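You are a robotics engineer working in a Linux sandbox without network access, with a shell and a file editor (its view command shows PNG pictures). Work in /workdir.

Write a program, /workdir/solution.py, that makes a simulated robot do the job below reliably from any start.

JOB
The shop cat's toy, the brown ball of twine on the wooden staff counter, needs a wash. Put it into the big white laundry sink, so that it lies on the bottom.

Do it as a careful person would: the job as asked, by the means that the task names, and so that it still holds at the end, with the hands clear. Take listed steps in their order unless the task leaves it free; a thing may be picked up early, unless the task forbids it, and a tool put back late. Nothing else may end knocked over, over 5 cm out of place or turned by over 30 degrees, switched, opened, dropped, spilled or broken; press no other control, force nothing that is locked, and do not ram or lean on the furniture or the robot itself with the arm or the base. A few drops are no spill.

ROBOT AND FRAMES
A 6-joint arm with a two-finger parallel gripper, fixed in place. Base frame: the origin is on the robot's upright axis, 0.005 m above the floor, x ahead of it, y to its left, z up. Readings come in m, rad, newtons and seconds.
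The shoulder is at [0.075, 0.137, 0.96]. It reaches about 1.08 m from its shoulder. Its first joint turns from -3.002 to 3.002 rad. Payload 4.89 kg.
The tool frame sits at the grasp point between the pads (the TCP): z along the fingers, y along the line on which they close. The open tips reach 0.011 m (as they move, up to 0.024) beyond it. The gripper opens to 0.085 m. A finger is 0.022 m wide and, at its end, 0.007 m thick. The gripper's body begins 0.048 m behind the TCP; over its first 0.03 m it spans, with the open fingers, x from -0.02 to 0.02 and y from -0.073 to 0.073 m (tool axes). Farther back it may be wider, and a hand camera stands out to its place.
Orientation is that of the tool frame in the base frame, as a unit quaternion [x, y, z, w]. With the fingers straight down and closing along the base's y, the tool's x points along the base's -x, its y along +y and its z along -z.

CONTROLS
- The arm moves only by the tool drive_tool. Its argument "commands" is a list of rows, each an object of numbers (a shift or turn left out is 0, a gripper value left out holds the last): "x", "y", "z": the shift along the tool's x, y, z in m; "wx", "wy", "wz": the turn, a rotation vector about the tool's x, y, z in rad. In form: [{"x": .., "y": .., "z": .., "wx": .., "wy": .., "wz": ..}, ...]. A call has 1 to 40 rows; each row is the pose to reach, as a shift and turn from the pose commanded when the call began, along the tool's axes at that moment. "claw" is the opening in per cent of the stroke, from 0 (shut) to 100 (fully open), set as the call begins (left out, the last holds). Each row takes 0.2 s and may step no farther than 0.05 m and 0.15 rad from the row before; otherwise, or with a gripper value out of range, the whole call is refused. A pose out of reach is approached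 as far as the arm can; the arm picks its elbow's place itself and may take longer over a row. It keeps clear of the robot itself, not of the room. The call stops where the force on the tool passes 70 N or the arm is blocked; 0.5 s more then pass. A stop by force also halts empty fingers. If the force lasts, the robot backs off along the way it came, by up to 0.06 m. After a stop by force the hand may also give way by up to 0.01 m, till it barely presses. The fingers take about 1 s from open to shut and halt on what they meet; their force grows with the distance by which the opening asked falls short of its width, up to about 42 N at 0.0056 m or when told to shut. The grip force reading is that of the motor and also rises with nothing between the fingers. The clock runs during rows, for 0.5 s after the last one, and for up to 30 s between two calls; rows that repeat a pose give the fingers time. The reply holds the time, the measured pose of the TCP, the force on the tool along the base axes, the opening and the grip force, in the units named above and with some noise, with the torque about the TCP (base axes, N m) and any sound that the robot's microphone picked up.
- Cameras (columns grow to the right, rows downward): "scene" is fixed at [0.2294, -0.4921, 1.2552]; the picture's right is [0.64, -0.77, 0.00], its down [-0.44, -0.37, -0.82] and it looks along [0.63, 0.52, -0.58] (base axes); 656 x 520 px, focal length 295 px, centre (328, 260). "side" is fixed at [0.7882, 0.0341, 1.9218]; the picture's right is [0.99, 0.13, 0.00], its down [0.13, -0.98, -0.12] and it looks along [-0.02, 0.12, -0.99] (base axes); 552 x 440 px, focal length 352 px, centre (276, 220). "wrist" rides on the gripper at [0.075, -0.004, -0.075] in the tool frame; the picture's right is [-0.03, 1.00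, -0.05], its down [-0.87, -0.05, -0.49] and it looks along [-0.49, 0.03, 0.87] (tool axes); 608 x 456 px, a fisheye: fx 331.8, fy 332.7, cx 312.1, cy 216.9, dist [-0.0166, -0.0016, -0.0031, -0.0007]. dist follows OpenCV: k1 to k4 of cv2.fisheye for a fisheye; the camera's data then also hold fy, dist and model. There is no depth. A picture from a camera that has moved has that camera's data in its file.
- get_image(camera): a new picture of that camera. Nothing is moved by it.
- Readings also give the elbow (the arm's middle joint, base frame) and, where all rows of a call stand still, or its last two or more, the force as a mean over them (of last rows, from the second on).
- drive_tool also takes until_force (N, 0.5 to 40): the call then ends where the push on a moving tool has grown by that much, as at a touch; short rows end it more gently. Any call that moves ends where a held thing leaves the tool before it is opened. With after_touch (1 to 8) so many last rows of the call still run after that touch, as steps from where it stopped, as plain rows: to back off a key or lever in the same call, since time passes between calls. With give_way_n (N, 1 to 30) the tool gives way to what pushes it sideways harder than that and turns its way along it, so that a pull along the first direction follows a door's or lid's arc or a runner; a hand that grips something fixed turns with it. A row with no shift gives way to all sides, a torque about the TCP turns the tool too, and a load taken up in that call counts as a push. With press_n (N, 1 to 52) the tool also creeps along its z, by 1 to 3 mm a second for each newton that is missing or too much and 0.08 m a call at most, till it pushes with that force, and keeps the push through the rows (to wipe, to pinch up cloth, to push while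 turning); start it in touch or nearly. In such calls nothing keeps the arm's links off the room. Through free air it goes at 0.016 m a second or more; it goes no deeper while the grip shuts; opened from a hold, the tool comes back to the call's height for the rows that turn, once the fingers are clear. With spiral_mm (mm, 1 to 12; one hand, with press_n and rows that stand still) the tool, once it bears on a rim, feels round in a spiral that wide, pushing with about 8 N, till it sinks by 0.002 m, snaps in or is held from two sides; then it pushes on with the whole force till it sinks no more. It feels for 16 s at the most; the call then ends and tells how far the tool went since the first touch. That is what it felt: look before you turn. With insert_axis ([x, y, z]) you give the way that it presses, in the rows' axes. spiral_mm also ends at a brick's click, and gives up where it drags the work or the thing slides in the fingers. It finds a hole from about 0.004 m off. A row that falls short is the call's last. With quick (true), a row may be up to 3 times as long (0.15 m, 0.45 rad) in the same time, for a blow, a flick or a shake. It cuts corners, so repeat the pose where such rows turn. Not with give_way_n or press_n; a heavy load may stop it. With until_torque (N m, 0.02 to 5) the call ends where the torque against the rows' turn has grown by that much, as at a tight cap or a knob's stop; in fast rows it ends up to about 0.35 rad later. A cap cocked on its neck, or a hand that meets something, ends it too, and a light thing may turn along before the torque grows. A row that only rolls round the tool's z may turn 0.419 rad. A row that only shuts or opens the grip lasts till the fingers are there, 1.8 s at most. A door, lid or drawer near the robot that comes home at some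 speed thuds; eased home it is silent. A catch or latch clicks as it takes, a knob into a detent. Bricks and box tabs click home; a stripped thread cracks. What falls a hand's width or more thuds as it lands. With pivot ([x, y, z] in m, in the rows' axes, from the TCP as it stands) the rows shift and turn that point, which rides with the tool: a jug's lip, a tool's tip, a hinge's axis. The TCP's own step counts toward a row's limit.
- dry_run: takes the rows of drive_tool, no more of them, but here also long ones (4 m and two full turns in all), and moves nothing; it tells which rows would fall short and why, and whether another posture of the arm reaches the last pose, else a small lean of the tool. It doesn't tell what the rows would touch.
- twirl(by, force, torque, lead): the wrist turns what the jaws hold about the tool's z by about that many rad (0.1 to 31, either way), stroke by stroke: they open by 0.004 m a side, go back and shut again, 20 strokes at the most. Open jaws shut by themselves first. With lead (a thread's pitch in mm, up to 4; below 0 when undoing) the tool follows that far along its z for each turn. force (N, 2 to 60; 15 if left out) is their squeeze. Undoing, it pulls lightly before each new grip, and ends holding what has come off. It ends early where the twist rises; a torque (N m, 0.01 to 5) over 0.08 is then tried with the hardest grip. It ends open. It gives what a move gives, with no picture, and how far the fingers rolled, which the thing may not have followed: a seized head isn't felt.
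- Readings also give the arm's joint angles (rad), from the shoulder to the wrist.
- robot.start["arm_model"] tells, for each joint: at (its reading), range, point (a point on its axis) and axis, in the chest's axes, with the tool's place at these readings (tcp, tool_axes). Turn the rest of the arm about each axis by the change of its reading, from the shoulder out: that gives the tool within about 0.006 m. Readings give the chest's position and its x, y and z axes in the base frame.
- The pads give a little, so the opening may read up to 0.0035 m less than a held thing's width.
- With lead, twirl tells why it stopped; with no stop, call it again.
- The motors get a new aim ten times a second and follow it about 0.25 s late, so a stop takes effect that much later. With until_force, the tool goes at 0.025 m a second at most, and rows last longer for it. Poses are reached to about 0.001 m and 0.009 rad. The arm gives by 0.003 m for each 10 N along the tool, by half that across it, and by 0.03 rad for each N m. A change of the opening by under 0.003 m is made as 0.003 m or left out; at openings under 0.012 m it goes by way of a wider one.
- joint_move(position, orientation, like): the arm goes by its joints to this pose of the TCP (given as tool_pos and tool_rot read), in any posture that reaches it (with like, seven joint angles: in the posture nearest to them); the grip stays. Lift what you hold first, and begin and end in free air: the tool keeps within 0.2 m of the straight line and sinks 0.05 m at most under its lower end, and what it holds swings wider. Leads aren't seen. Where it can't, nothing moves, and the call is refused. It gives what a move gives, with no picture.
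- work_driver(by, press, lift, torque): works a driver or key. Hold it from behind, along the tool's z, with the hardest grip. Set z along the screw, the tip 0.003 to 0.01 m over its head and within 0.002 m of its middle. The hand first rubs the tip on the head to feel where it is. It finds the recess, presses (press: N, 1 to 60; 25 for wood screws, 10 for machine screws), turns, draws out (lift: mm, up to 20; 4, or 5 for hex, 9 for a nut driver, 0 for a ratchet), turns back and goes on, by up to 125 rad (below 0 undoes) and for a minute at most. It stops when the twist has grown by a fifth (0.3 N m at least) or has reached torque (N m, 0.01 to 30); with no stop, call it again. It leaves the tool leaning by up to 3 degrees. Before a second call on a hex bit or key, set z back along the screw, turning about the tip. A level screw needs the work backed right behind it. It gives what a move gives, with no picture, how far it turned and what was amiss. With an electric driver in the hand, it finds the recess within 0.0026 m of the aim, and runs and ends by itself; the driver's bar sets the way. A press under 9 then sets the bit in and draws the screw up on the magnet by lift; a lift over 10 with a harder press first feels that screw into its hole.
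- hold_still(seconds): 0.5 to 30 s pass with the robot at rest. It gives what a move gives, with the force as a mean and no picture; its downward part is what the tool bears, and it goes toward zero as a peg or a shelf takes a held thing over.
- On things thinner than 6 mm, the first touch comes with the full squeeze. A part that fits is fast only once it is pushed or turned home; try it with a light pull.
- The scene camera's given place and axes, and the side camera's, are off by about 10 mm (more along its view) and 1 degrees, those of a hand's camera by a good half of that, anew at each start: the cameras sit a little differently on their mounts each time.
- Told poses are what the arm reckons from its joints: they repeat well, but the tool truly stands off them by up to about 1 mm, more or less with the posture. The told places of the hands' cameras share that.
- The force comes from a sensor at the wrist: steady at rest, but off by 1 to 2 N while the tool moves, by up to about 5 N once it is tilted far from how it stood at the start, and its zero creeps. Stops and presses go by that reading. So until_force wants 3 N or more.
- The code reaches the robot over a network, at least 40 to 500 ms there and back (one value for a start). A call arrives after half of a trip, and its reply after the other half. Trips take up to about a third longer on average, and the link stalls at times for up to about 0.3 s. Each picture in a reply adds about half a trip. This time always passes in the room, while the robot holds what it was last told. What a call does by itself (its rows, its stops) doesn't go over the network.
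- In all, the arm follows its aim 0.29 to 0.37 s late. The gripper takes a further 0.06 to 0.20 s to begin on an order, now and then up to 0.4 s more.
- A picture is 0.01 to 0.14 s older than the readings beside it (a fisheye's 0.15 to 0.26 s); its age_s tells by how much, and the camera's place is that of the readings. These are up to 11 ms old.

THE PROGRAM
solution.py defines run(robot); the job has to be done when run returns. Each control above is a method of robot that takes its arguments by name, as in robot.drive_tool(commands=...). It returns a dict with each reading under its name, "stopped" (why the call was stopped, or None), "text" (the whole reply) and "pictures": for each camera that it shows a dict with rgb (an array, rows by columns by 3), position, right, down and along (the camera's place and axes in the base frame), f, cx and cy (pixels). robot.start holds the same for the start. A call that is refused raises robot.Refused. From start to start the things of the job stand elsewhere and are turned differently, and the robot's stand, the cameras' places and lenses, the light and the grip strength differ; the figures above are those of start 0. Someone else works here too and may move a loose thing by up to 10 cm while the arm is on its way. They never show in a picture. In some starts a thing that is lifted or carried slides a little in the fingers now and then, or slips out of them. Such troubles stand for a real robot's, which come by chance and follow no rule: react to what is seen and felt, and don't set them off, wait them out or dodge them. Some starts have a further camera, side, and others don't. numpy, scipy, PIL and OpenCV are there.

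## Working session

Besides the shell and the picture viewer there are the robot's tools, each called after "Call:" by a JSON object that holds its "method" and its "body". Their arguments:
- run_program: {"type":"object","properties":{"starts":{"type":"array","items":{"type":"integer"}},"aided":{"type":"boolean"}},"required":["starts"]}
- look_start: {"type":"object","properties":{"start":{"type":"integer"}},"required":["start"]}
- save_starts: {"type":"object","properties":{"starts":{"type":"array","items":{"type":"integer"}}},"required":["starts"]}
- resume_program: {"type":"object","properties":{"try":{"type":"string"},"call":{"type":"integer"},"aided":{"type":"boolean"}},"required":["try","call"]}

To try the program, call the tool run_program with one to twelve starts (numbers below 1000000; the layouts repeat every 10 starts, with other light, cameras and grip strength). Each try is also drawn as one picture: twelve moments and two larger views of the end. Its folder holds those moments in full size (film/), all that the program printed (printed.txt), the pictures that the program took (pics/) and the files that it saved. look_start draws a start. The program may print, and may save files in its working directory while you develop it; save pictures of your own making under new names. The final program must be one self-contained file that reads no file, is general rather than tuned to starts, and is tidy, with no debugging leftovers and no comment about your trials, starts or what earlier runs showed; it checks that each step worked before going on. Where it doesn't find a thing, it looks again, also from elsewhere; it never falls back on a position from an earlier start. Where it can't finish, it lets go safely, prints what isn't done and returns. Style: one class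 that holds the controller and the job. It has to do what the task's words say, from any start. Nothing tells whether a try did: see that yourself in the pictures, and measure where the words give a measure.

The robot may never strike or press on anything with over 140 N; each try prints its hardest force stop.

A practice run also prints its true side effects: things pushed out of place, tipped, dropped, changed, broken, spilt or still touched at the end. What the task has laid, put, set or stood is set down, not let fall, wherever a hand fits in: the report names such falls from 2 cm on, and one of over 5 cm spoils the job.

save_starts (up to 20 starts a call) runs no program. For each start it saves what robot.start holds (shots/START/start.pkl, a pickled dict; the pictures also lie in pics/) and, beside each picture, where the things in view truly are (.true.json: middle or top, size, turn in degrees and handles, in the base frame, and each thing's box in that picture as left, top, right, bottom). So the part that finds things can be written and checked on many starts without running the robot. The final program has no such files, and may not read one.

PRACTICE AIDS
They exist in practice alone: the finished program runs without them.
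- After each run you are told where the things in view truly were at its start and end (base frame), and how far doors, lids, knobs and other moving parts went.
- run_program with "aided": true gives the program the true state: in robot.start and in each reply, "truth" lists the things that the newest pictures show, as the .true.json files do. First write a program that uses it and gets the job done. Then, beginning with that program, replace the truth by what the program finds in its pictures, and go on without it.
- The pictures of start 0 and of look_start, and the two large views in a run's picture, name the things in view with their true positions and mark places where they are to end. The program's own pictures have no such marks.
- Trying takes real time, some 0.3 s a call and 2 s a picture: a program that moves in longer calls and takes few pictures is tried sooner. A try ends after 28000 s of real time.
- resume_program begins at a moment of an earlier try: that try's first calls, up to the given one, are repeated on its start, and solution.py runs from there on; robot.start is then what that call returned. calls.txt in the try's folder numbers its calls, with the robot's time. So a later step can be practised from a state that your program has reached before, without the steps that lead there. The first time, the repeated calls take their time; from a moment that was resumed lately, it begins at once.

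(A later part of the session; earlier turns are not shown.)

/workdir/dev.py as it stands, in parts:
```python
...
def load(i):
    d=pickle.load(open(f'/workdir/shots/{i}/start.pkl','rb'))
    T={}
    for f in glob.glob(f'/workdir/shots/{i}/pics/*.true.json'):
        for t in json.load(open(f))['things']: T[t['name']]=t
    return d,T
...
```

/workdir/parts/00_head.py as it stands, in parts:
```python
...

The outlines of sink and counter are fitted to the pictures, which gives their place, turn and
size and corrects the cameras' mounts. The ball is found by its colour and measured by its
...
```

```bash
cd /workdir && cat parts/40_room.py parts/50_ball.py
```

```text
    # ---------------------------------------------------------------- furniture

    def to_base(self, points, room=None):
        room = self.room if room is None else room
        return room[:3] + room[4] * np.asarray(points) @ turn(UP * room[3]).T

    def to_room(self, points, room=None):
        room = self.room if room is None else room
        return (points - room[:3]) @ turn(UP * room[3]) / room[4]

    @staticmethod
    def edge(start, end, count):
        """Points on a straight edge, each with the direction to its left."""
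        left = np.cross(UP, unit(np.subtract(end, start)))
        return np.hstack([np.linspace(start, end, count), np.tile(left, (count, 1))])

    def outlines(self, eye):
        """Points and inward directions of the rim, the counter's edge and the drain's ring."""
        u, v, w = RIM_U, RIM_V, RIM_W
        rim = np.vstack([self.edge([-u, v - 0.04, w], [-u, 0.04 - v, w], 14),
                         self.edge([0.04 - u, -v, w], [u - 0.04, -v, w], 16),
                         self.edge([u, 0.04 - v, w], [u, v - 0.04, w], 14)])
        u, v = COUNTER_END, COUNTER_FRONT
        front = COUNTER_TOP - COUNTER_SLAB * (eye[1] < v)
        end = COUNTER_TOP - COUNTER_SLAB * (eye[0] > u)
        counter = np.vstack([self.edge([u - 0.55, v, front], [u - 0.02, v, front], 16),
                             self.edge([u, v + 0.02, end], [u, WALL - 0.08, end], 16)])
        angles = np.linspace(0, 2 * np.pi, 12, endpoint=False)
        out = np.column_stack([np.cos(angles), np.sin(angles), 0 * angles])
        return {"rim": rim, "counter": counter, "drain": np.hstack([DRAIN + DRAIN_RING * out, -out])}

    def guess_rooms(self, views, count=8):
        """Coarse search over place, turn and size for the rim and the counter's corner."""
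        cell, bins, reach, border = 0.015, 24, 80, 80
        axis = (np.arange(-3 * (reach + border), 3 * (reach + border)) - 1) * cell / 3
        near = np.abs(axis) < 1.5
        places = lattice(*[np.arange(-reach, reach) * cell] * 2)
        lines = self.outlines([0.0, -1.0])
        guesses = []
        for scale in np.arange(0.91, 1.1, 0.03):
            plane = lattice(axis[near], axis[near], [scale * (SINK_BOTTOM + RIM_W + 0.008)])[:, :, 0]
            maps = {kind: np.zeros((bins, len(axis), len(axis)), np.float32) for kind in ("rim", "counter")}
            for view in views:
                pixels = self.project(view, plane)
                light, warmth = (cv2.GaussianBlur(sample(view[key], pixels), (0, 0), 1.2)
                                 for key in ("light", "warmth"))
                xx, xy = np.gradient(np.gradient(light, axis=0))
                yy = np.gradient(np.gradient(light, axis=1), axis=1)
                wx, wy = np.gradient(warmth)
                for k in range(bins):
                    c, s = np.float32([np.cos(2 * np.pi * k / bins), np.sin(2 * np.pi * k / bins)])
                    ridge = (-(c * c * xx + 2 * c * s * xy + s * s * yy)
                             - 2 * np.abs(c * s * (yy - xx) + (c * c - s * s) * xy))
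                    step = c * wx + s * wy - 2 * np.abs(c * wy - s * wx)
                    for kind, strength in (("rim", ridge / 0.025), ("counter", step / 0.02)):
                        strength = np.minimum(np.fmax(strength, 0), 1)
                        maps[kind][k][np.ix_(near, near)] += cv2.blur(cv2.dilate(strength, np.ones((7, 7))), (5, 5))
            maps = {kind: stack[:, 1::3, 1::3].copy() for kind, stack in maps.items()}
            for yaw in np.radians(np.arange(0, 360, 3)):
                axes = turn(UP * yaw)[:2, :2]
                total = np.zeros(places.shape[:2], np.float32)
                for kind, stack in maps.items():
                    for line in lines[kind][::2]:
                        i, j = border + np.round(scale * axes @ line[:2] / cell).astype(int)
                        k = round((yaw + np.arctan2(line[4], line[3])) * bins / (2 * np.pi)) % bins
                        total += stack[k, i:i + 2 * reach, j:j + 2 * reach]
                total[places @ axes[:, 1] < RIM_V] = 0  # the robot stands in front of the sink
                best = np.unravel_index(total.argmax(), total.shape)
                guesses.append((total[best], np.array([*places[best], scale * SINK_BOTTOM, yaw, scale])))
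        chosen = []
        for _, room in sorted(guesses, key=lambda guess: -guess[0]):
            corners = self.to_base(lines["rim"][::14, :3], room)
            if all(np.abs(corners - other).max() > 0.05 for other, _ in chosen):
                chosen.append((corners, room))
            if len(chosen) == count:
                break
        return [room for _, room in chosen]

    def trace(self, view, kind, points, across, along, reach):
        """Look for an outline within `reach` pixels of where its points should appear.

        Returns which points were found, their pixels and the outline's normals in the picture.
        """
        pixels = self.project(view, points)
        tangents = unit(self.project(view, points + 0.001 * along) - pixels)
        normals = tangents[:, ::-1] * [1, -1]
        gain = 1000 * np.sum((self.project(view, points + 0.001 * across) - pixels) * normals, axis=1)
        normals *= np.sign(gain)[:, None]
        offsets = np.arange(-reach, reach + 0.1, 0.25)

        def profile(key, shift):
            return sample(view[key], pixels[:, None] + (offsets + shift)[..., None] * normals[:, None])

        if kind == "counter":
            strength = (profile("warmth", 1.5) - profile("warmth", -1.5)) / 0.05
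        elif kind == "ball":
            fall = profile("colour", -1.25) - profile("colour", 1.25)
            strength = np.maximum(fall[..., 0], -fall[..., 1] - fall[..., 2]) / 0.04
        elif kind == "hole":
            strength = (profile("colour", -1.25) - profile("colour", 1.25))[..., 0] / 0.2
        elif kind == "pad":
            strength = (np.exp(profile("light", -1.0)) - np.exp(profile("light", 1.0))) / 15.0
        else:
            flank = np.maximum(1.8, 0.8 * RIM_WIDTH * np.abs(gain))[:, None]
            sides = np.array([profile("light", flank), profile("light", -flank)])
            contrast = (profile("light", 0.0) - sides) / (0.05 if kind == "rim" else -0.15)
            strength = 0.7 * contrast.min(axis=0) + 0.3 * contrast.mean(axis=0)
        strength = np.nan_to_num(strength)
        best = (strength * (1 - 0.5 * (offsets / reach) ** 2)).argmax(axis=1)
        found = (strength[np.arange(len(best)), best] > 1) & (np.abs(offsets[best]) < reach - 0.3)
        return found, (pixels + offsets[best, None] * normals)[found], normals[found]

    def trace_pads(self, view, reach):
        """The far edges and tips of the open pads, which tie the wrist camera to the tool."""
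        side = [[-PAD_HALF_WIDTH, 0, z, 1, 0, 0, 0, 0, 1] for z in np.linspace(-0.022, 0.006, 8)]
        tip = [[x, 0, PAD_TIP, 0, 0, -1, 1, 0, 0] for x in np.linspace(-0.007, 0.007, 5)]
        edges = np.array(2 * (side + tip), float)
        edges[:, 1] = np.repeat([-0.5, 0.5], len(edges) // 2) * STROKE
        position, axes = view["tool"]
        points = position + edges[:, :3] @ axes.T
        found, pixels, normals = self.trace(view, "pad", points, edges[:, 3:6] @ axes.T,
                                            edges[:, 6:] @ axes.T, reach)
        return points[found], pixels, normals

    def fit_room(self, views, room, reaches=(14, 8, 4, 2.5)):
        """Refine the room frame and the cameras' mounts; also count the outline points found."""
        names = sorted(self.mount)
        spread = np.concatenate([np.array([0.008, 0.008, 0.012, 0.012, 0.012, 0.012])
                                 * (0.55 if name == "wrist" else 1.0) for name in names])
        guess = np.concatenate([room] + [self.mount[name] for name in names])
        before = self.mount

        def mounts(x):
            return dict(zip(names, x[5:].reshape(-1, 6)))

        def misfit(x, matches, noise):
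            errors = []
            for view, in_room, points, pixels, normals in matches:
                shown = self.project(view, self.to_base(points, x[:5]) if in_room else points,
                                     mounts(x)[view["name"]])
                errors.append(soften(np.nan_to_num(dot(shown - pixels, normals)) / noise))
            return np.concatenate(errors + [x[5:] / spread, [(x[2] - SINK_BOTTOM * x[4]) / 0.007,
                                                             (x[4] - 1) / 0.07]])

        for reach in reaches:
            matches, counts = [], {"rim": 0, "counter": 0, "drain": 0}
            for view in views:
                parts = []
                for kind, lines in self.outlines(self.to_room(self.eye(view), guess[:5])).items():
                    across = lines[:, 3:] @ turn(UP * guess[3]).T
                    found, pixels, normals = self.trace(view, kind, self.to_base(lines[:, :3], guess[:5]),
                                                        across, np.cross(UP, across), reach)
                    parts.append((lines[found, :3], pixels, normals))
                    counts[kind] += found
                matches.append((view, True, *map(np.vstack, zip(*parts))))
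                if view["name"] == "wrist":
                    matches.append((view, False, *self.trace_pads(view, 2.5 * reach)))
            guess = least_squares(misfit, guess, args=(matches, reach / 4), x_scale=0.01, max_nfev=8).x
            self.mount = mounts(guess)
        self.mount = before
        return guess[:5], mounts(guess), counts

    def find_room(self):
        """Find the sink and the counter, looking round if need be, and measure them from close by."""
        views = [self.make_view(name, self.robot.start) for name in self.mount]
        for pan in (None, 0.0, -0.9, 0.9):
            if pan is not None:
                folded = [pan, -0.25, 1.4, 1.15, np.pi / 2, 0.0]
                self.travel(np.linspace(self.solve_joints(*self.pose()), folded, 100))
                views = [view for view in views if view["name"] == "wrist"]
                views += [self.take_view(name) for name in self.mount]
            fits = [self.fit_room(views, guess) for guess in self.guess_rooms(views)]
            self.room, _, counts = max(fits, key=lambda fit: sum(map(np.sum, fit[2].values())))
            if np.mean(counts["rim"] > 0) < 0.7 or np.mean(counts["counter"] > 0) < 0.5:
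                continue
            closer = [self.look_at(self.to_base([-0.1, 0.0, 0.2]), distances=(0.55, 0.62)),
                      self.look_over_counter()]
            self.room, mount, _ = self.fit_room(views + closer, self.room, (14, 8, 8, 4, 2.5, 2))
            _, _, counts = self.fit_room(closer, self.room)
            if all(np.mean(count > 0) > 0.7 for count in counts.values()):
                self.mount, self.calibrated = mount, True
                return closer[-1]
        raise RuntimeError("the sink and the counter were not found")

    # ------------------------------------------------- the ball and its neighbours

    @staticmethod
    def on_counter(points):
        return (points[..., 0] < COUNTER_END) & (points[..., 1] > COUNTER_FRONT) & (points[..., 1] < WALL)

    def in_sink(self, point):
        u, v, w = self.to_room(point)
        return abs(u) < RIM_U and abs(v) < RIM_V and w < RIM_W

    def surface(self, sink, cell):
        """Points all over the sink's bottom or the free part of the counter's top."""
        if sink:
            grid = lattice(np.arange(-BASIN_U, BASIN_U, cell), np.arange(-BASIN_V, BASIN_V, cell), [0.0])
        else:
            grid = lattice(COUNTER_END - np.arange(cell, 0.7, cell),
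                           np.arange(COUNTER_FRONT + cell, WALL - 0.02, cell), [COUNTER_TOP])
        points = self.to_base(grid.reshape(-1, 3))
        return points[self.gaps(points + 0.02 * UP, 0.0, FURNITURE) > 0]

    def tint(self, view, sink=False):
        """Lightness, redness and yellowness of each pixel, measured against those of the wood.

        Exposure and cast change from picture to picture, so each one supplies its own reference:
        the wood itself, or the sink's white with the usual difference added.
        """
        colours = sample(view["colour"], self.project(view, self.surface(sink, 0.01)))
        colours = colours[np.isfinite(colours[:, 0])]
        if len(colours) < 100:
            return np.full_like(view["colour"], np.nan)
        return view["colour"] - np.median(colours, axis=0) - sink * np.float32([0.0, 0.14, 0.18])

    @staticmethod
    def brown(tint):
        """Whether a tint has the hue that wood and twine share."""
        light, red, yellow = np.moveaxis(tint, -1, 0)
        return (light > -1.4) & (red < 0.1) & (yellow - red < 0.14) & (red + 0.5 * yellow > -0.1)

    def ball_outlines(self, view, ball):
        """Points, inward directions and tangents of the ball's silhouette and of its hole."""
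        centre, (radius, half, bearing, lean) = ball[:3], ball[3:]
        frame = Rotation.from_euler("ZY", [bearing, lean]).as_matrix()
        axis, sight = frame[:, 2], centre - self.eye(view)
        levels = np.linspace(-1, 1, 21)
        girths = radius * (1 - (1 - BALL_END) * levels ** 2)
        ring = self.facing_rings(view, centre, 36)
        outward = unit(ring - radius * sight / (sight @ sight))
        radial = outward - np.outer(outward @ axis, axis)
        level = (np.outer(outward @ axis, half * levels)
                 + np.outer(np.linalg.norm(radial, axis=1), girths)).argmax(axis=1)
        points = centre + np.outer(half * levels[level], axis) + girths[level, None] * unit(radial)
        angles = np.linspace(0, 2 * np.pi, 16, endpoint=False)
        spokes = np.column_stack([np.cos(angles), np.sin(angles)]) @ frame[:, :2].T
        hole = centre - np.sign(sight @ axis) * half * axis + BALL_HOLE * radius * spokes
        return {"ball": (points, -outward, np.cross(unit(sight), ring)),
                "hole": (hole, -spokes, np.cross(axis, spokes))}

    def fit_ball(self, views, ball):
        """Fit the ball to its outlines; also gives the shares of silhouette and hole that were seen."""
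        ground = self.to_base([0, 0, 0 if self.in_sink(ball[:3]) else COUNTER_TOP])[2]
        lean = ball[6]

        def misfit(x, matches, bearing):
            errors = [[(x[2] - x[3 if lean else 4] - ground) / 0.002, (x[3] - BALL_RADIUS * self.room[4]) / 0.002,
                       (x[4] / x[3] - BALL_HALF_HEIGHT) / 0.03, x[5] - bearing]]
            for view, noise, traces in matches:
                outlines = self.ball_outlines(view, np.append(x, lean))
                for kind, (found, pixels, normals) in traces.items():
                    error = np.nan_to_num(dot(self.project(view, outlines[kind][0][found]) - pixels, normals))
                    errors.append(0.5 * soften(error / noise))
            return np.concatenate(errors)

        for part in (0.3, 0.2, 0.1, 0.06):
            matches = []
            for view in views:
                reach = max(2.0, part * ball[3] * view["f"] / np.linalg.norm(ball[:3] - self.eye(view)))
                matches.append((view, reach / 3, {kind: self.trace(view, kind, *outline, reach)
                                                  for kind, outline in self.ball_outlines(view, ball).items()}))
            fit = least_squares(misfit, ball[:6], args=(matches, ball[5]), x_scale=[0.01] * 5 + [1], max_nfev=6)
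            ball = np.append(fit.x, lean)
        return ball, *(np.mean([traces[kind][0] for _, _, traces in matches]) for kind in ("ball", "hole"))

    def ball_candidates(self, view, tint, places):
        """The few places where something round, brown and darker than its ground seems to lie."""
        radius = BALL_RADIUS * self.room[4]
        centres = places + BALL_HALF_HEIGHT * radius * UP
        tops = centres + BALL_HALF_HEIGHT * radius * UP
        ring = radius * self.facing_rings(view, centres, 16)
        core, inner, outer, hole, end = (
            sample(tint, self.project(view, middles[:, None] + part * ring))
            for middles, part in ((centres, 0.4), (centres, 0.75), (centres, 1.2), (tops, 0.0), (tops, 0.4)))
        contrast = np.maximum(outer[..., 0] - inner[..., 0], (inner - outer)[..., 1:].sum(axis=-1))
        seen = np.maximum(np.isfinite(contrast).sum(axis=1), 12)
        score = np.nansum(self.brown(inner) * np.clip(contrast / 0.25, 0, 1), axis=1) / seen
        score += 0.5 * np.mean(self.brown(end) * np.nan_to_num(np.clip((end - hole)[..., 0], 0, 1)), axis=1)
        score *= self.brown(core).mean(axis=1)
        for _ in range(3):
            if score.max() > 0.45:
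                self.top = score.max()  # DEV
                place = places[score.argmax()]
                score[np.linalg.norm(places - place, axis=1) < 1.5 * radius] = 0
                yield place

    def spot_ball(self, view):
        """The ball on the counter or in the sink, upright or on its side, or None if it isn't seen."""
        radius = BALL_RADIUS * self.room[4]
        half = BALL_HALF_HEIGHT * radius
        best, best_support = None, 0.0
        for sink in (False, True):
            tint = self.tint(view, sink)
            for place in self.ball_candidates(view, tint, self.surface(sink, 0.006)):
                fits = [self.fit_ball([view], np.array([*place + half * UP, radius, half, 0, 0]))]
                if fits[0][1] + fits[0][2] < 1.5:
                    fits += [self.fit_ball([view], np.array([*place + radius * UP, radius, half, bearing, np.pi / 2]))
                             for bearing in np.arange(6) * np.pi / 6]
                for ball, outline, hole in fits:
                    body = tint[self.cover(view, ball[None, :3], 0.8 * ball[3]) & np.isfinite(tint[..., 0])]
                    if abs(ball[3] / radius - 1) > 0.2 or outline < 0.8 - 0.3 * hole or len(body) < 100:
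                        continue
                    twine = np.mean(self.brown(body) & (sink | (body[:, 0] < -0.2)))
                    self.cands.append((ball, sink, self.top, outline, hole, twine, *np.median(body, 0), *np.subtract(*np.percentile(body, [85, 15], 0))))  # DEV
                    if twine > 0.8 and outline + 0.5 * hole + twine > best_support:
                        best, best_support = ball, outline + 0.5 * hole + twine
        return best

    def survey(self, view, expected=None):
        """Find the ball, and measure it in wrist views from three sides that agree on its place."""
        sink = self.to_base([0.0, 0.0, 0.1])
        looks = [self.look_over_counter, lambda seen: self.look_at(sink, seen, (0.5, 0.6)),
                 self.look_over_counter, lambda seen: self.look_over_counter(seen, along=0.4),
                 lambda seen: self.look_at(sink, seen, (0.5, 0.6)), self.look_over_counter]
        if expected is not None:
            looks.insert(0, lambda seen: self.look_at(expected, seen))
        missed, views, ball = [], [], None
        for _ in range(16):
            found = self.spot_ball(view) if view else None
            if found is not None:
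                if ball is not None and np.linalg.norm(found[:3] - ball[:3]) > 0.015:
                    views = []
                views, ball = views + [view], found
                if self.in_sink(ball[:3]) and len(views) == 2 or len(views) == 3:
                    return self.fit_ball(views, ball)[0], views
                view = (self.look_at(ball[:3], (), (0.5, 0.58, 0.66)) if self.in_sink(ball[:3])
                        else self.look_at(ball[:3], views + missed))
            elif looks:
                missed += [view] if view else []
                view = looks.pop(0)(missed)
            else:
                break
        return None, []

    def loose_things(self, view):
        """Label the pixels: 0 bare wood or twine, 1 the yellow sponge, 2 anything else, NaN unseen."""
        tint = cv2.GaussianBlur(self.tint(view), (0, 0), 1.0)
        wood = ndimage.binary_opening(self.brown(tint), iterations=3)
        sponge = ndimage.binary_opening(tint[..., 2] - tint[..., 1] > 0.14, iterations=3)
        labels = np.where(ndimage.binary_dilation(sponge, iterations=2), 1, np.where(wood, 0, 2))
        return np.where(np.isnan(tint[..., 0]), np.nan, labels).astype(np.float32)

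    def map_neighbours(self, ball, views, cell=0.005):
        """Points of the things round the ball: what no view sees through down to the bare wood."""
        span = np.arange(-0.25, 0.25, cell)
        u, v, _ = self.to_room(ball[:3])
        grid = lattice(u + span, v + span, COUNTER_TOP + np.arange(cell, CLUTTER_HEIGHT, cell))
        points = self.to_base(grid)
        level = np.where(grid[..., 2] < COUNTER_TOP + SPONGE_HEIGHT, 0.5, 1.5)
        free = np.linalg.norm((points - ball[:3])[..., :2], axis=-1) < ball[3] + cell
        filled = np.zeros_like(free)
        for view in views:
            labels = self.loose_things(view)
            labels[self.cover(view, ball[None, :3], ball[3])] = np.nan
            labels = sample(labels, self.project(view, points))
            free |= labels < level
            filled |= labels >= level
        filled &= ~free
        feet = ndimage.binary_opening(filled[..., 2] & self.on_counter(grid[..., 2, :]), iterations=2)
        overhang = ndimage.distance_transform_edt(~feet) * cell < 0.04  # room for a mug's handle
        return points[filled & overhang[..., None] & feet.any()]

    def unexplained_area(self, ball, neighbours, view, cell=0.005):
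        """How much of the counter near the ball this view shows hidden by things not in the map."""
        offsets = lattice(*[np.arange(-0.12, 0.12, cell)] * 2, [0.0])[:, :, 0]
        grid = offsets + [*self.to_room(ball[:3])[:2], COUNTER_TOP]
        labels = self.loose_things(view)
        known = np.vstack([neighbours[::5], ball[:3]])
        labels[self.cover(view, known, [0.015] * (len(known) - 1) + [1.25 * ball[3]])] = 0
        hidden = (sample(labels, self.project(view, self.to_base(grid))) > 0.5) & self.on_counter(grid)
        return ndimage.binary_opening(hidden, iterations=2).sum() * cell ** 2
```

```bash
cd /workdir && cat parts/60_arm.py
```

```text
    # ---------------------------------------------------------------------- arm

    def pose(self):
        return np.array(self.state["tool_pos"]), Rotation.from_quat(self.state["tool_rot"]).as_matrix()

    def solve_joints(self, positions, axes):
        """The six joint angles, elbow up, for an array of poses; NaN where out of reach."""
        fingers = axes[..., 2]
        wrist = positions - HAND * fingers - self.shoulder
        with np.errstate(invalid="ignore"):
            pan = (np.arctan2(wrist[..., 1], wrist[..., 0])
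                   - np.arcsin(WRIST_OFFSET / np.hypot(wrist[..., 0], wrist[..., 1])))
            ahead = np.stack([np.cos(pan), np.sin(pan), 0 * pan], axis=-1)
            aside = np.cross(UP, ahead)
            link = unit(np.cross(fingers, aside))
            out, up = dot(wrist - WRIST_LINK * link, ahead), (wrist - WRIST_LINK * link)[..., 2]
            elbow = np.arccos((out ** 2 + up ** 2 - UPPER_ARM ** 2 - FOREARM ** 2) / (2 * UPPER_ARM * FOREARM))
            swing = np.arccos(dot(fingers, aside))
        lift = np.arctan2(out, up) - np.arctan2(FOREARM * np.sin(elbow), UPPER_ARM + FOREARM * np.cos(elbow))
        pitch = lift + elbow + np.arctan2(link[..., 2], dot(link, ahead))
        roll = np.arctan2(dot(axes[..., 1], link), -dot(axes[..., 0], link))
        return np.stack([pan, lift, elbow, pitch, swing, roll], axis=-1)

    def skeleton(self, joints):
        """For rows of joint angles: the tool's poses, and the links as (end, end, radius)."""
        pan, lift, elbow, pitch, swing, roll = joints.T[..., None]
        ahead = np.hstack([np.cos(pan), np.sin(pan), 0 * pan])
        aside = np.cross(UP, ahead)
        knee = self.shoulder + UPPER_ARM * (np.sin(lift) * ahead + np.cos(lift) * UP)
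        cuff = knee + FOREARM * (np.sin(lift + elbow) * ahead + np.cos(lift + elbow) * UP)
        link = np.cos(lift + elbow - pitch) * ahead - np.sin(lift + elbow - pitch) * UP
        wrist = cuff + WRIST_OFFSET * aside + WRIST_LINK * link
        z = np.cos(swing) * aside + np.sin(swing) * np.cross(aside, link)
        x = -np.cos(roll) * link - np.sin(roll) * np.cross(z, link)
        links = [(self.shoulder + UPPER_ARM_OFFSET * aside, knee + UPPER_ARM_OFFSET * aside, 0.06),
                 (knee, knee + 0.15 * aside, 0.065),
                 (knee + FOREARM_OFFSET * aside, cuff + FOREARM_OFFSET * aside, 0.045),
                 (cuff - 0.015 * aside, cuff + WRIST_OFFSET * aside, 0.046),
                 (wrist - (WRIST_LINK + 0.02) * link, wrist, 0.046),
                 (wrist - 0.02 * z, wrist + 0.11 * z, 0.044)]
        return wrist + HAND * z, np.stack([x, np.cross(z, x), z], axis=-1), links

    def spheres(self, joints):
        """Centres and radii of spheres that cover the gripper (first) and the arm."""
        positions, axes, links = self.skeleton(joints)
        centres = [positions[:, None] + np.einsum("nij,kj->nki", axes, GRIPPER[:, :3])]
        centres += [np.linspace(start, end, 8, axis=1) for start, end, _ in links]
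        return np.hstack(centres), np.concatenate([GRIPPER[:, 3], np.repeat([link[2] for link in links], 8)])

    def gaps(self, centres, radii, boxes):
        """Distance from each sphere to the nearest box."""
        points = self.to_room(centres)
        nearest = np.full(points.shape[:-1], np.inf)
        for low, high in boxes:
            beyond = np.maximum(low - points, points - high)
            distance = np.linalg.norm(np.maximum(beyond, 0), axis=-1) + np.minimum(beyond.max(axis=-1), 0)
            nearest = np.minimum(nearest, distance)
        return nearest * self.room[4] - radii

    def clearance(self, joints):
        """For rows of joint angles: the gap to the furniture and all that may be on the counter."""
        boxes = np.vstack([FURNITURE, CLUTTER])
        gap = self.gaps(*self.spheres(joints), boxes).min(axis=1)
        if self.held:
            gap = np.minimum(gap, self.gaps(self.skeleton(joints)[0], self.held[0][3], boxes))
        return gap

    @staticmethod
    def within_range(joints):
        return np.all((joints >= JOINT_RANGE[0]) & (joints <= JOINT_RANGE[1]), axis=-1)

    def route(self, goal, margin=0.035):
        """Joint angles along a clear way to the goal's, direct or by one detour; None if there is none."""
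        start = self.solve_joints(*self.pose())
        needed = min(margin, self.clearance(np.array([start, goal])).min() - 0.004)
        position, axes, _ = self.skeleton(np.linspace(start, goal, 5))
        inward = unit((self.shoulder - position) * [1, 1, 0])
        detours = sorted(itertools.product((0, 0.07, 0.15, 0.3), (0, 0.04, 0.1, 0.2, -0.05)), key=np.linalg.norm)
        vias = np.vstack([self.solve_joints(position + back * inward + up * UP, axes)[[2, 1, 3, 0, 4]]
                          for back, up in detours])
        for via in [(start + goal) / 2, *vias[self.within_range(vias)]]:
            way = np.vstack([np.linspace(start, via, 100), np.linspace(via, goal, 100)])
            if self.clearance(way[::3]).min() >= needed:
                return way
        return None

    def drive(self, poses, **options):
        """Run through the poses, one row each. Tells whether the arm went all the way."""
        for first in range(0, len(poses), 40):
            part = poses[first:first + 40]
            origin, frame = self.pose()
            steps = [[*(position - origin) @ frame, *Rotation.from_matrix(frame.T @ axes).as_rotvec()]
                     for position, axes in part]
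            rows = [dict(zip(("x", "y", "z", "wx", "wy", "wz"), map(float, step))) for step in steps]
            self.state = self.robot.drive_tool(commands=rows, **options)
            if self.state["stopped"] or np.linalg.norm(self.pose()[0] - part[-1][0]) > 0.015:
                return False
        return True

    def travel(self, way, step=0.04):
        """Follow a way of joint angles at about `step` a row, easing in and out."""
        positions, axes, _ = self.skeleton(way)
        turns = Rotation.from_matrix(axes[:-1].transpose(0, 2, 1) @ axes[1:]).magnitude()
        effort = np.maximum(np.linalg.norm(np.diff(positions, axis=0), axis=1) / step, turns / 0.13)
        effort = np.concatenate([[0], np.cumsum(effort + 1e-9)])
        count = int(effort[-1]) + 3
        pace = np.minimum(np.minimum(np.arange(count, 0, -1), np.arange(1, count + 1)), 3)
        marks = effort[-1] * np.cumsum(pace) / pace.sum()
        positions, axes, _ = self.skeleton(np.column_stack([np.interp(marks, effort, q) for q in way.T]))
        if not self.drive(list(zip(positions, axes))):
            raise RuntimeError(f"a move ended early ({self.state['stopped']})")

    def slide(self, target, step=0.025, **options):
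        """Move the TCP in a straight line, keeping the tool's axes. Tells whether it got there."""
        origin, axes = self.pose()
        count = int(np.linalg.norm(target - origin) / step) + 1
        return self.drive([(point, axes) for point in np.linspace(origin, target, count + 1)[1:]], **options)

    def go_to_best(self, joints, cost):
        """Travel to the cheapest of these postures that has a clear way; gives its index."""
        for index in np.argsort(cost)[:30]:
            way = self.route(joints[index]) if np.isfinite(cost[index]) else None
            if way is not None:
                self.travel(way)
                return index
        raise RuntimeError("the arm has no clear way to where it is needed")

    def back_out(self):
        """Leave a tight place by the way planned for it."""
        while self.way_out:
            if not self.slide(self.way_out[0]):
                raise RuntimeError(f"a move ended early ({self.state['stopped']})")
            self.way_out.pop(0)

    def set_claw(self, percent):
        self.state = self.robot.drive_tool(commands=[{"z": 0.0}] * 7, claw=percent)

    def look_at(self, target, earlier=(), distances=(0.28, 0.36)):
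        """Take a wrist picture of the target, from another side than the earlier views."""
        bearing, lean, roll, distance = lattice(
            np.radians(np.arange(0, 360, 30)), np.radians([12, 25, 38]),
            np.radians(np.arange(0, 360, 30)), distances).reshape(-1, 4).T
        camera = Rotation.from_euler("ZYZ", np.column_stack([bearing, np.pi - lean, roll])).as_matrix()
        axes = camera @ self.camera_axes
        joints = self.solve_joints(target - distance[:, None] * camera[..., 2] - axes @ self.camera_place, axes)
        cost = 0.1 * np.abs(joints - self.solve_joints(*self.pose())) @ [1, 1, 1, 1, 1, 0.6] + 1 + axes[:, 2, 2]
        if earlier:
            seen_along = unit(target - np.array([self.eye(view) for view in earlier]))
            cost -= 1.5 * np.minimum(np.arccos(np.clip(camera[..., 2] @ seen_along.T, -1, 1)).min(axis=1), 0.9)
        usable = self.within_range(joints)
        usable[usable] = self.clearance(joints[usable]) > 0.04
        self.go_to_best(joints[usable], cost[usable])
        return self.take_view()

    def look_over_counter(self, earlier=(), along=0.17):
        return self.look_at(self.to_base([COUNTER_END - along, 0.02, COUNTER_TOP]), earlier, (0.42, 0.48))
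```

```bash
cd /workdir && cat parts/80_job.py; cat devtail.py steer.py t_ball.py t_lab.py ed.py dev.py
```

```text
    # ---------------------------------------------------------------------- job

    def grasp_options(self, ball, neighbours):
        """Grasps across the ball's girth: the hand's way down, its posture on top, and a cost."""
        yaw, pitch, bank, rise = lattice(np.radians(np.arange(0, 360, 10)), np.radians(np.arange(-70, 71, 5)),
                                         np.radians([0, -12, 12]), [0.0, 0.007]).reshape(-1, 4).T
        axes = Rotation.from_euler("ZXY", np.column_stack([yaw, bank, np.pi + pitch])).as_matrix()
        grasp = ball[:3] + rise[:, None] * UP
        near = grasp - STANDOFF * axes[..., 2]
        hover = near * [1, 1, 0] + (self.to_base([0, 0, COUNTER_TOP])[2] + HOVER) * UP
        way = np.hstack([np.linspace(hover, near, 4, axis=1), np.linspace(near, grasp, 5, axis=1)[:, 1:],
                         np.linspace(grasp + 0.025 * UP, hover, 3, endpoint=False, axis=1)])
        joints = self.solve_joints(way, axes[:, None])
        usable = np.flatnonzero(self.within_range(joints).all(axis=1) & (np.ptp(joints[..., 5], axis=1) < 1))
        things = cKDTree(np.vstack([neighbours, -UP]))
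        tips, body, loose = np.full((3, len(usable)), np.inf)
        for postures in joints[usable].transpose(1, 0, 2):
            centres, radii = self.spheres(postures)
            gaps = self.gaps(centres, radii, FURNITURE)
            gaps[:, len(GRIPPER):] = np.minimum(gaps, self.gaps(centres, radii, CLUTTER) + 0.06)[:, len(GRIPPER):]
            tips = np.minimum(tips, gaps[:, :len(FINGERTIPS)].min(axis=1))
            body = np.minimum(body, gaps[:, len(FINGERTIPS):].min(axis=1))
            loose = np.minimum(loose, (things.query(centres, distance_upper_bound=0.08)[0] - radii).min(axis=1))
        cost = (np.abs(pitch) + 2 * np.abs(bank) + 40 * rise
                + 0.03 * np.abs(joints[:, 0, 5] - self.solve_joints(*self.pose())[5]))[usable]
        cost += 20 * np.maximum(0.03 - body, 0) + 25 * np.maximum(0.025 - loose, 0) + 150 * np.maximum(0.008 - loose, 0)
        cost[(tips < 0.005) | (body < 0.008) | (loose < -0.008)] = np.inf
        k = cost.argmin(); self.note('grasp', np.degrees([yaw[usable][k], pitch[usable][k], bank[usable][k]]), rise[usable][k], 'tips body loose', np.array([tips[k], body[k], loose[k]]), joints[usable][k, 7])  # DEV
        return np.stack([hover, near, grasp], axis=1)[usable], joints[usable, 0], cost

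    def pick_up(self, ball, views, strict):
        """Take the ball off the counter. If `strict`, any change among its neighbours calls it off."""
        neighbours = self.map_neighbours(ball, views)
        ways, joints, cost = self.grasp_options(ball, neighbours)
        hover, near, grasp = ways[self.go_to_best(joints, cost)]
        shift = np.zeros(3)
        for target in (near, grasp):
            view = self.take_view()
            seen, outline, hole = self.fit_ball([view], ball)
            self.note('check', seen[:3] - ball[:3], outline, hole, [self.unexplained_area(ball, neighbours, v) * 1e4 for v in views + [view]])  # DEV
            if outline + hole < 0.6 or np.linalg.norm(seen[:3] - ball[:3]) > 0.008:
                if target is grasp or self.in_view(view, ball):
                    raise RuntimeError("the ball is no longer where it was")
            else:
                views = views + [view]
                shift = self.fit_ball(views[-3:], ball)[0][:3] - ball[:3]
            if strict and max(self.unexplained_area(ball, neighbours, other) for other in views + [view]) > 0.001:
                raise RuntimeError("something beside the ball has moved")
            self.way_out = [near + shift, hover] if target is grasp else [hover]
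            if not self.slide(target + shift, step=0.01, until_force=5):
                raise RuntimeError("the hand met something on its way down")
        self.set_claw(0)
        self.held = (ball, self.pose())
        self.check_grip()
        self.way_out = [grasp + shift + 0.025 * UP, hover]
        self.back_out()
        self.check_grip()

    def in_view(self, view, ball):
        outline = self.ball_outlines(view, ball)["ball"][0]
        return np.isfinite(sample(view["colour"], self.project(view, outline))).mean() > 0.9

    def gripping(self):
        """Whether the fingers stand as far apart as the squeezed ball keeps them."""
        return self.held is not None and self.state["opening"] > self.held[0][3] and self.state["grasp_force"] > 8

    def check_grip(self):
        if not self.gripping():
            raise RuntimeError("the ball isn't in the fingers")

    def place_options(self):
        """Places on the flat of the sink's bottom: the TCP there and above, that posture, and a cost."""
        ball, (_, taken_axes) = self.held
        u, v, yaw, pitch = lattice(np.arange(-0.15, 0.16, 0.05), np.arange(-0.12, 0.13, 0.03),
                                   np.radians(np.arange(0, 360, 20)),
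                                   np.radians(np.arange(-40, 51, 10))).reshape(-1, 4).T
        axes = Rotation.from_euler("ZY", np.column_stack([yaw, np.pi + pitch])).as_matrix()
        tilt = np.arccos(np.clip(axes[:, 2] @ taken_axes[2], -1, 1))
        down = self.to_base(np.column_stack([u, v, 0 * u])) + ball[4] * UP
        above = down + (RIM_W * self.room[4] + 0.08) * UP
        joints = self.solve_joints(np.linspace(above, down, 8, axis=1), axes[:, None])
        usable = np.flatnonzero(self.within_range(joints).all(axis=1) & (tilt < 1.0)
                                & (np.hypot(u - DRAIN[0], v - DRAIN[1]) > DRAIN_FLANGE + 1.1 * BALL_RADIUS))
        gap = np.min([self.gaps(*self.spheres(postures), FURNITURE[1:]).min(axis=1)
                      for postures in joints[usable].transpose(1, 0, 2)], axis=0)
        bottom = self.gaps(*self.spheres(joints[usable, -1]), FURNITURE[:1])[:, len(FINGERTIPS):].min(axis=1)
        cost = (tilt + 3 * np.maximum(tilt - 0.35, 0) + np.hypot(u, v)
                + 0.05 * np.abs(joints[:, 0, 5] - self.solve_joints(*self.pose())[5]))[usable]
        cost += 30 * np.maximum(0.035 - gap, 0)
        cost[(gap < 0.008) | (bottom < 0.012)] = np.inf
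        k = cost.argmin(); self.note('place', u[usable][k], v[usable][k], np.degrees([pitch[usable][k], tilt[usable][k]]), 'gap', gap[k], bottom[k], joints[usable][k, -1])  # DEV
        return np.stack([above, down], axis=1)[usable], joints[usable, 0], cost

    def set_down(self, spot):
        """Lower the ball until it touches near `spot`, and let go."""
        arrived = self.slide(spot + 0.055 * UP)
        self.check_grip()
        for _ in range(3 * arrived):
            touched = not self.slide(spot - 0.015 * UP, step=0.003, until_force=4)
            self.check_grip()
            if touched and self.pose()[0][2] - spot[2] < 0.022:
                break
        else:
            if not (arrived and touched):
                raise RuntimeError("the ball didn't come to rest where it should")
        self.note('release', self.pose()[0] - spot)  # DEV
        self.release()

    def release(self):
        self.set_claw(100)
        if self.state["opening"] < STROKE - 0.004:
            raise RuntimeError("the fingers didn't open")
        self.held = None

    def put_in_sink(self):
        spots, joints, cost = self.place_options()
        above, down = spots[self.go_to_best(joints, cost)]
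        self.check_grip()
        self.way_out = [above]
        self.set_down(down)
        self.back_out()

    def put_back(self):
        """Set a ball that can't be delivered down where it was taken."""
        _, (spot, axes) = self.held
        hover = spot + (HOVER - BALL_RADIUS) * UP - STANDOFF * axes[:, 2] * [1, 1, 0]
        self.back_out()
        self.go_to_best(self.solve_joints(hover, axes)[None], [0.0])
        self.way_out = [hover]
        self.set_down(spot)
        self.back_out()

    def run(self):
        view, expected, trouble = None, None, None
        for attempt in range(ATTEMPTS):
            try:
                if self.held and not self.gripping():
                    self.release()
                self.back_out()
                if not self.calibrated:
                    view = self.find_room()
                if not self.held:
                    ball, views = self.survey(view or self.take_view(), expected)
                    view = None
                    self.note('ball', ball, ball=ball)  # DEV
                    if ball is None:
                        trouble = "the ball is neither on the counter nor in the sink"
                        break
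                    if self.in_sink(ball[:3]):
                        print("Done: the ball of twine lies on the bottom of the sink.")
                        return
                    expected = ball[:3]
                    self.pick_up(ball, views, strict=attempt < ATTEMPTS // 2)
                self.put_in_sink()
                expected = None
                view = self.look_at(self.to_base([0.0, 0.0, 0.1]), (), (0.5, 0.6))
            except (RuntimeError, self.robot.Refused) as error:
                trouble = error
                print(f"Taking it up again: {error}.")
        if self.gripping():
            self.put_back()
        print(f"Not done: the ball of twine is not in the sink; {trouble}.")


def run(robot):
    TwineJob(robot).run()


import pickle, time
np.set_printoptions(precision=4, suppress=True, linewidth=200, legacy='1.25')
class Dev(TwineJob):
    lines = []; cands = []
    true = None
    def note(self, *a, ball=None):
        if ball is not None and self.true: a += ('ERR', ball[:3] - self.true['centre'], 2 * ball[3:5] - self.true['size'][1:])
        self.lines.append(' '.join(str(round(x, 4) if isinstance(x, float) else x) for x in a))
class Tap:
    def __init__(self, robot): self.r = robot; self.start = robot.start; self.Refused = robot.Refused; self.log = []
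    def __getattr__(self, name):
        def call(**k):
            r = getattr(self.r, name)(**k); j = self.job
            if name == 'get_image':
                self.log.append((k['camera'], r, j.state))
                for t in r.get('truth', []):
                    if t['name'].startswith('ball'): j.true = t
                j.note('pic', len(self.log) - 1, j.true and (j.true['centre'], j.true['tilt']))
            elif name == 'drive_tool':
                j.note('drive', len(k['commands']), {a: b for a, b in k.items() if a != 'commands'}, *[r[a] for a in ('t', 'tool_pos', 'contact_force', 'opening', 'grasp_force')], (r['stopped'] or '')[:110])
            return r
        return call
def run(robot):
    tap = Tap(robot); tap.job = job = Dev(tap); job.lines = []
    try: job.run()
    finally:
        open('notes.txt', 'w').write('\n'.join(job.lines) + '\n')
        pickle.dump((robot.start, tap.log, job.room, job.mount), open('log.pkl', 'wb'))
def _spot(self, view):
    if self.true is None: return None
    t = self.true
    if t['tilt'] > 20 and t['tilt'] < 160: return TwineJob.spot_ball(self, view)
    return self.fit_ball([view], np.array([*t['centre'], t['size'][0] / 2, t['size'][2] / 2, 0, 0]))[0]
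Dev.spot_ball = _spot
import sys,types,time
from dev import *
import devsol as S
def loadrun(run):
    L=pickle.load(open(run+'/log.pkl','rb'));st,log=L[:2]
    J=S.Dev(types.SimpleNamespace(start=st));J.lines=[]
    V0=[J.make_view(c,st) for c in J.mount];V=[];TT=[]
    for n,r,state in log:
        J.state=state;V.append(J.make_view(n,r));V[-1]['state']=state;TT.append({t['name']:t for t in r.get('truth',[])})
    if len(L)>2: J.room,J.mount=L[2:]
    else:
        o,R,s=frame({t['name']:t for t in st['truth']});tr=np.r_[o,np.arctan2(R[1,0],R[0,0]),s]
        J.room,J.mount,_=J.fit_room(V0+V[:2],tr,(14,8,8,4,2.5,2));print('room err',J.room-tr,J.mount['wrist'])
    return J,V,TT
if __name__=='__main__':
  for run in sys.argv[1:]:
    J,V,TT=loadrun(run)
    for k,(v,T) in enumerate(zip(V,TT)):
        if v['name']!='wrist' or v['state']['opening']<.08: continue
        J.lines=[];t=time.time();b=J.spot_ball(v);t=time.time()-t;tb=T.get('ball of twine')
        print(k,round(t,1),None if b is None else (b[:3]-tb['centre'],2*b[3:5]-tb['size'][1:],b[6]) if tb else b,*J.lines)
from t_ball import *
out=[]
for a in sys.argv[1:]:
    run,k=a.split(':');J,V,TT=loadrun('runs/'+run);v=V[int(k)];t=np.nan_to_num(J.tint(v));l=J.loose_things(v)
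    im=v['rgb'].copy();o=im.copy();o[l==1]=(0,255,0);o[l==2]=(255,0,255);o[np.isnan(l)]=(0,0,255)
    out.append(np.vstack([cv2.addWeighted(im,.75,o,.25,0)]+[cv2.applyColorMap(np.clip(128+x*128,0,255).astype(np.uint8),cv2.COLORMAP_TURBO)[...,::-1] for x in (t[...,1]/.16,t[...,2]/.3)]))
im=np.hstack(out);f=min(1,1700/im.shape[1]);cv2.imwrite('v/m.png',cv2.resize(im,None,fx=f,fy=f,interpolation=cv2.INTER_AREA)[...,::-1])
def sub(f,a,b):
    f='/workdir/parts/'+f;s=open(f).read();assert s.count(a)==1,(f,a,s.count(a));open(f,'w').write(s.replace(a,b))
def between(f,a,b,new):
    f='/workdir/parts/'+f;s=open(f).read();i=s.index(a);j=s.index(b,i) if b else len(s);open(f,'w').write(s[:i]+new+s[j:])
import pickle,json,glob,os,numpy as np,cv2
def starts(): return sorted(int(os.path.basename(p)) for p in glob.glob('/workdir/shots/*'))
def load(i):
    d=pickle.load(open(f'/workdir/shots/{i}/start.pkl','rb'))
    T={}
    for f in glob.glob(f'/workdir/shots/{i}/pics/*.true.json'):
        for t in json.load(open(f))['things']: T[t['name']]=t
    return d,T
def frame(T):
    t=T['laundry tub inside'];a=np.radians(t['yaw']);s=t['size'][0]/0.5
    R=np.array([[np.cos(a),-np.sin(a),0],[np.sin(a),np.cos(a),0],[0,0,1]])
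    return np.array(t['top']),R,s
def proj(p,X):
    A=np.array([p['right'],p['down'],p['along']]);c=(np.asarray(X)-p['position'])@A.T
    if p.get('model')=='fisheye':
        r=np.hypot(c[...,0],c[...,1])+1e-12;th=np.arctan2(r,c[...,2]);k=p['dist']
        d=th*(1+k[0]*th**2+k[1]*th**4+k[2]*th**6+k[3]*th**8)/r
    else: d=1/np.maximum(c[...,2],1e-6)
    return np.stack([p['cx']+p['f']*c[...,0]*d,p['cy']+p.get('fy',p['f'])*c[...,1]*d],-1)
```

```bash
cd /workdir && cat > t_show.py <<'E'
from t_ball import *
out=[]
for a in sys.argv[2:]:
    run,ks=a.split(':');L=pickle.load(open('runs/'+run+'/log.pkl','rb'))[1]
    for k in ks.split(','):
        n,r,_=L[int(k)];im=cv2.resize(r['pictures'][n]['rgb'].copy(),(608,456));cv2.putText(im,run+':'+k,(5,20),0,.7,(255,0,0),2);out.append(im)
c=int(sys.argv[1]);out+=[0*out[0]]*(-len(out)%c)
im=np.vstack([np.hstack(out[i:i+c]) for i in range(0,len(out),c)]);f=min(1,1800/im.shape[1]);cv2.imwrite('v/m.png',cv2.resize(im,None,fx=f,fy=f,interpolation=cv2.INTER_AREA)[...,::-1])
E
python t_show.py 4 $(for s in 10 11 12 13 14 15 16 17 18 19 3 8; do echo 005_start$s:2; done)
```

```text
(no output)
```

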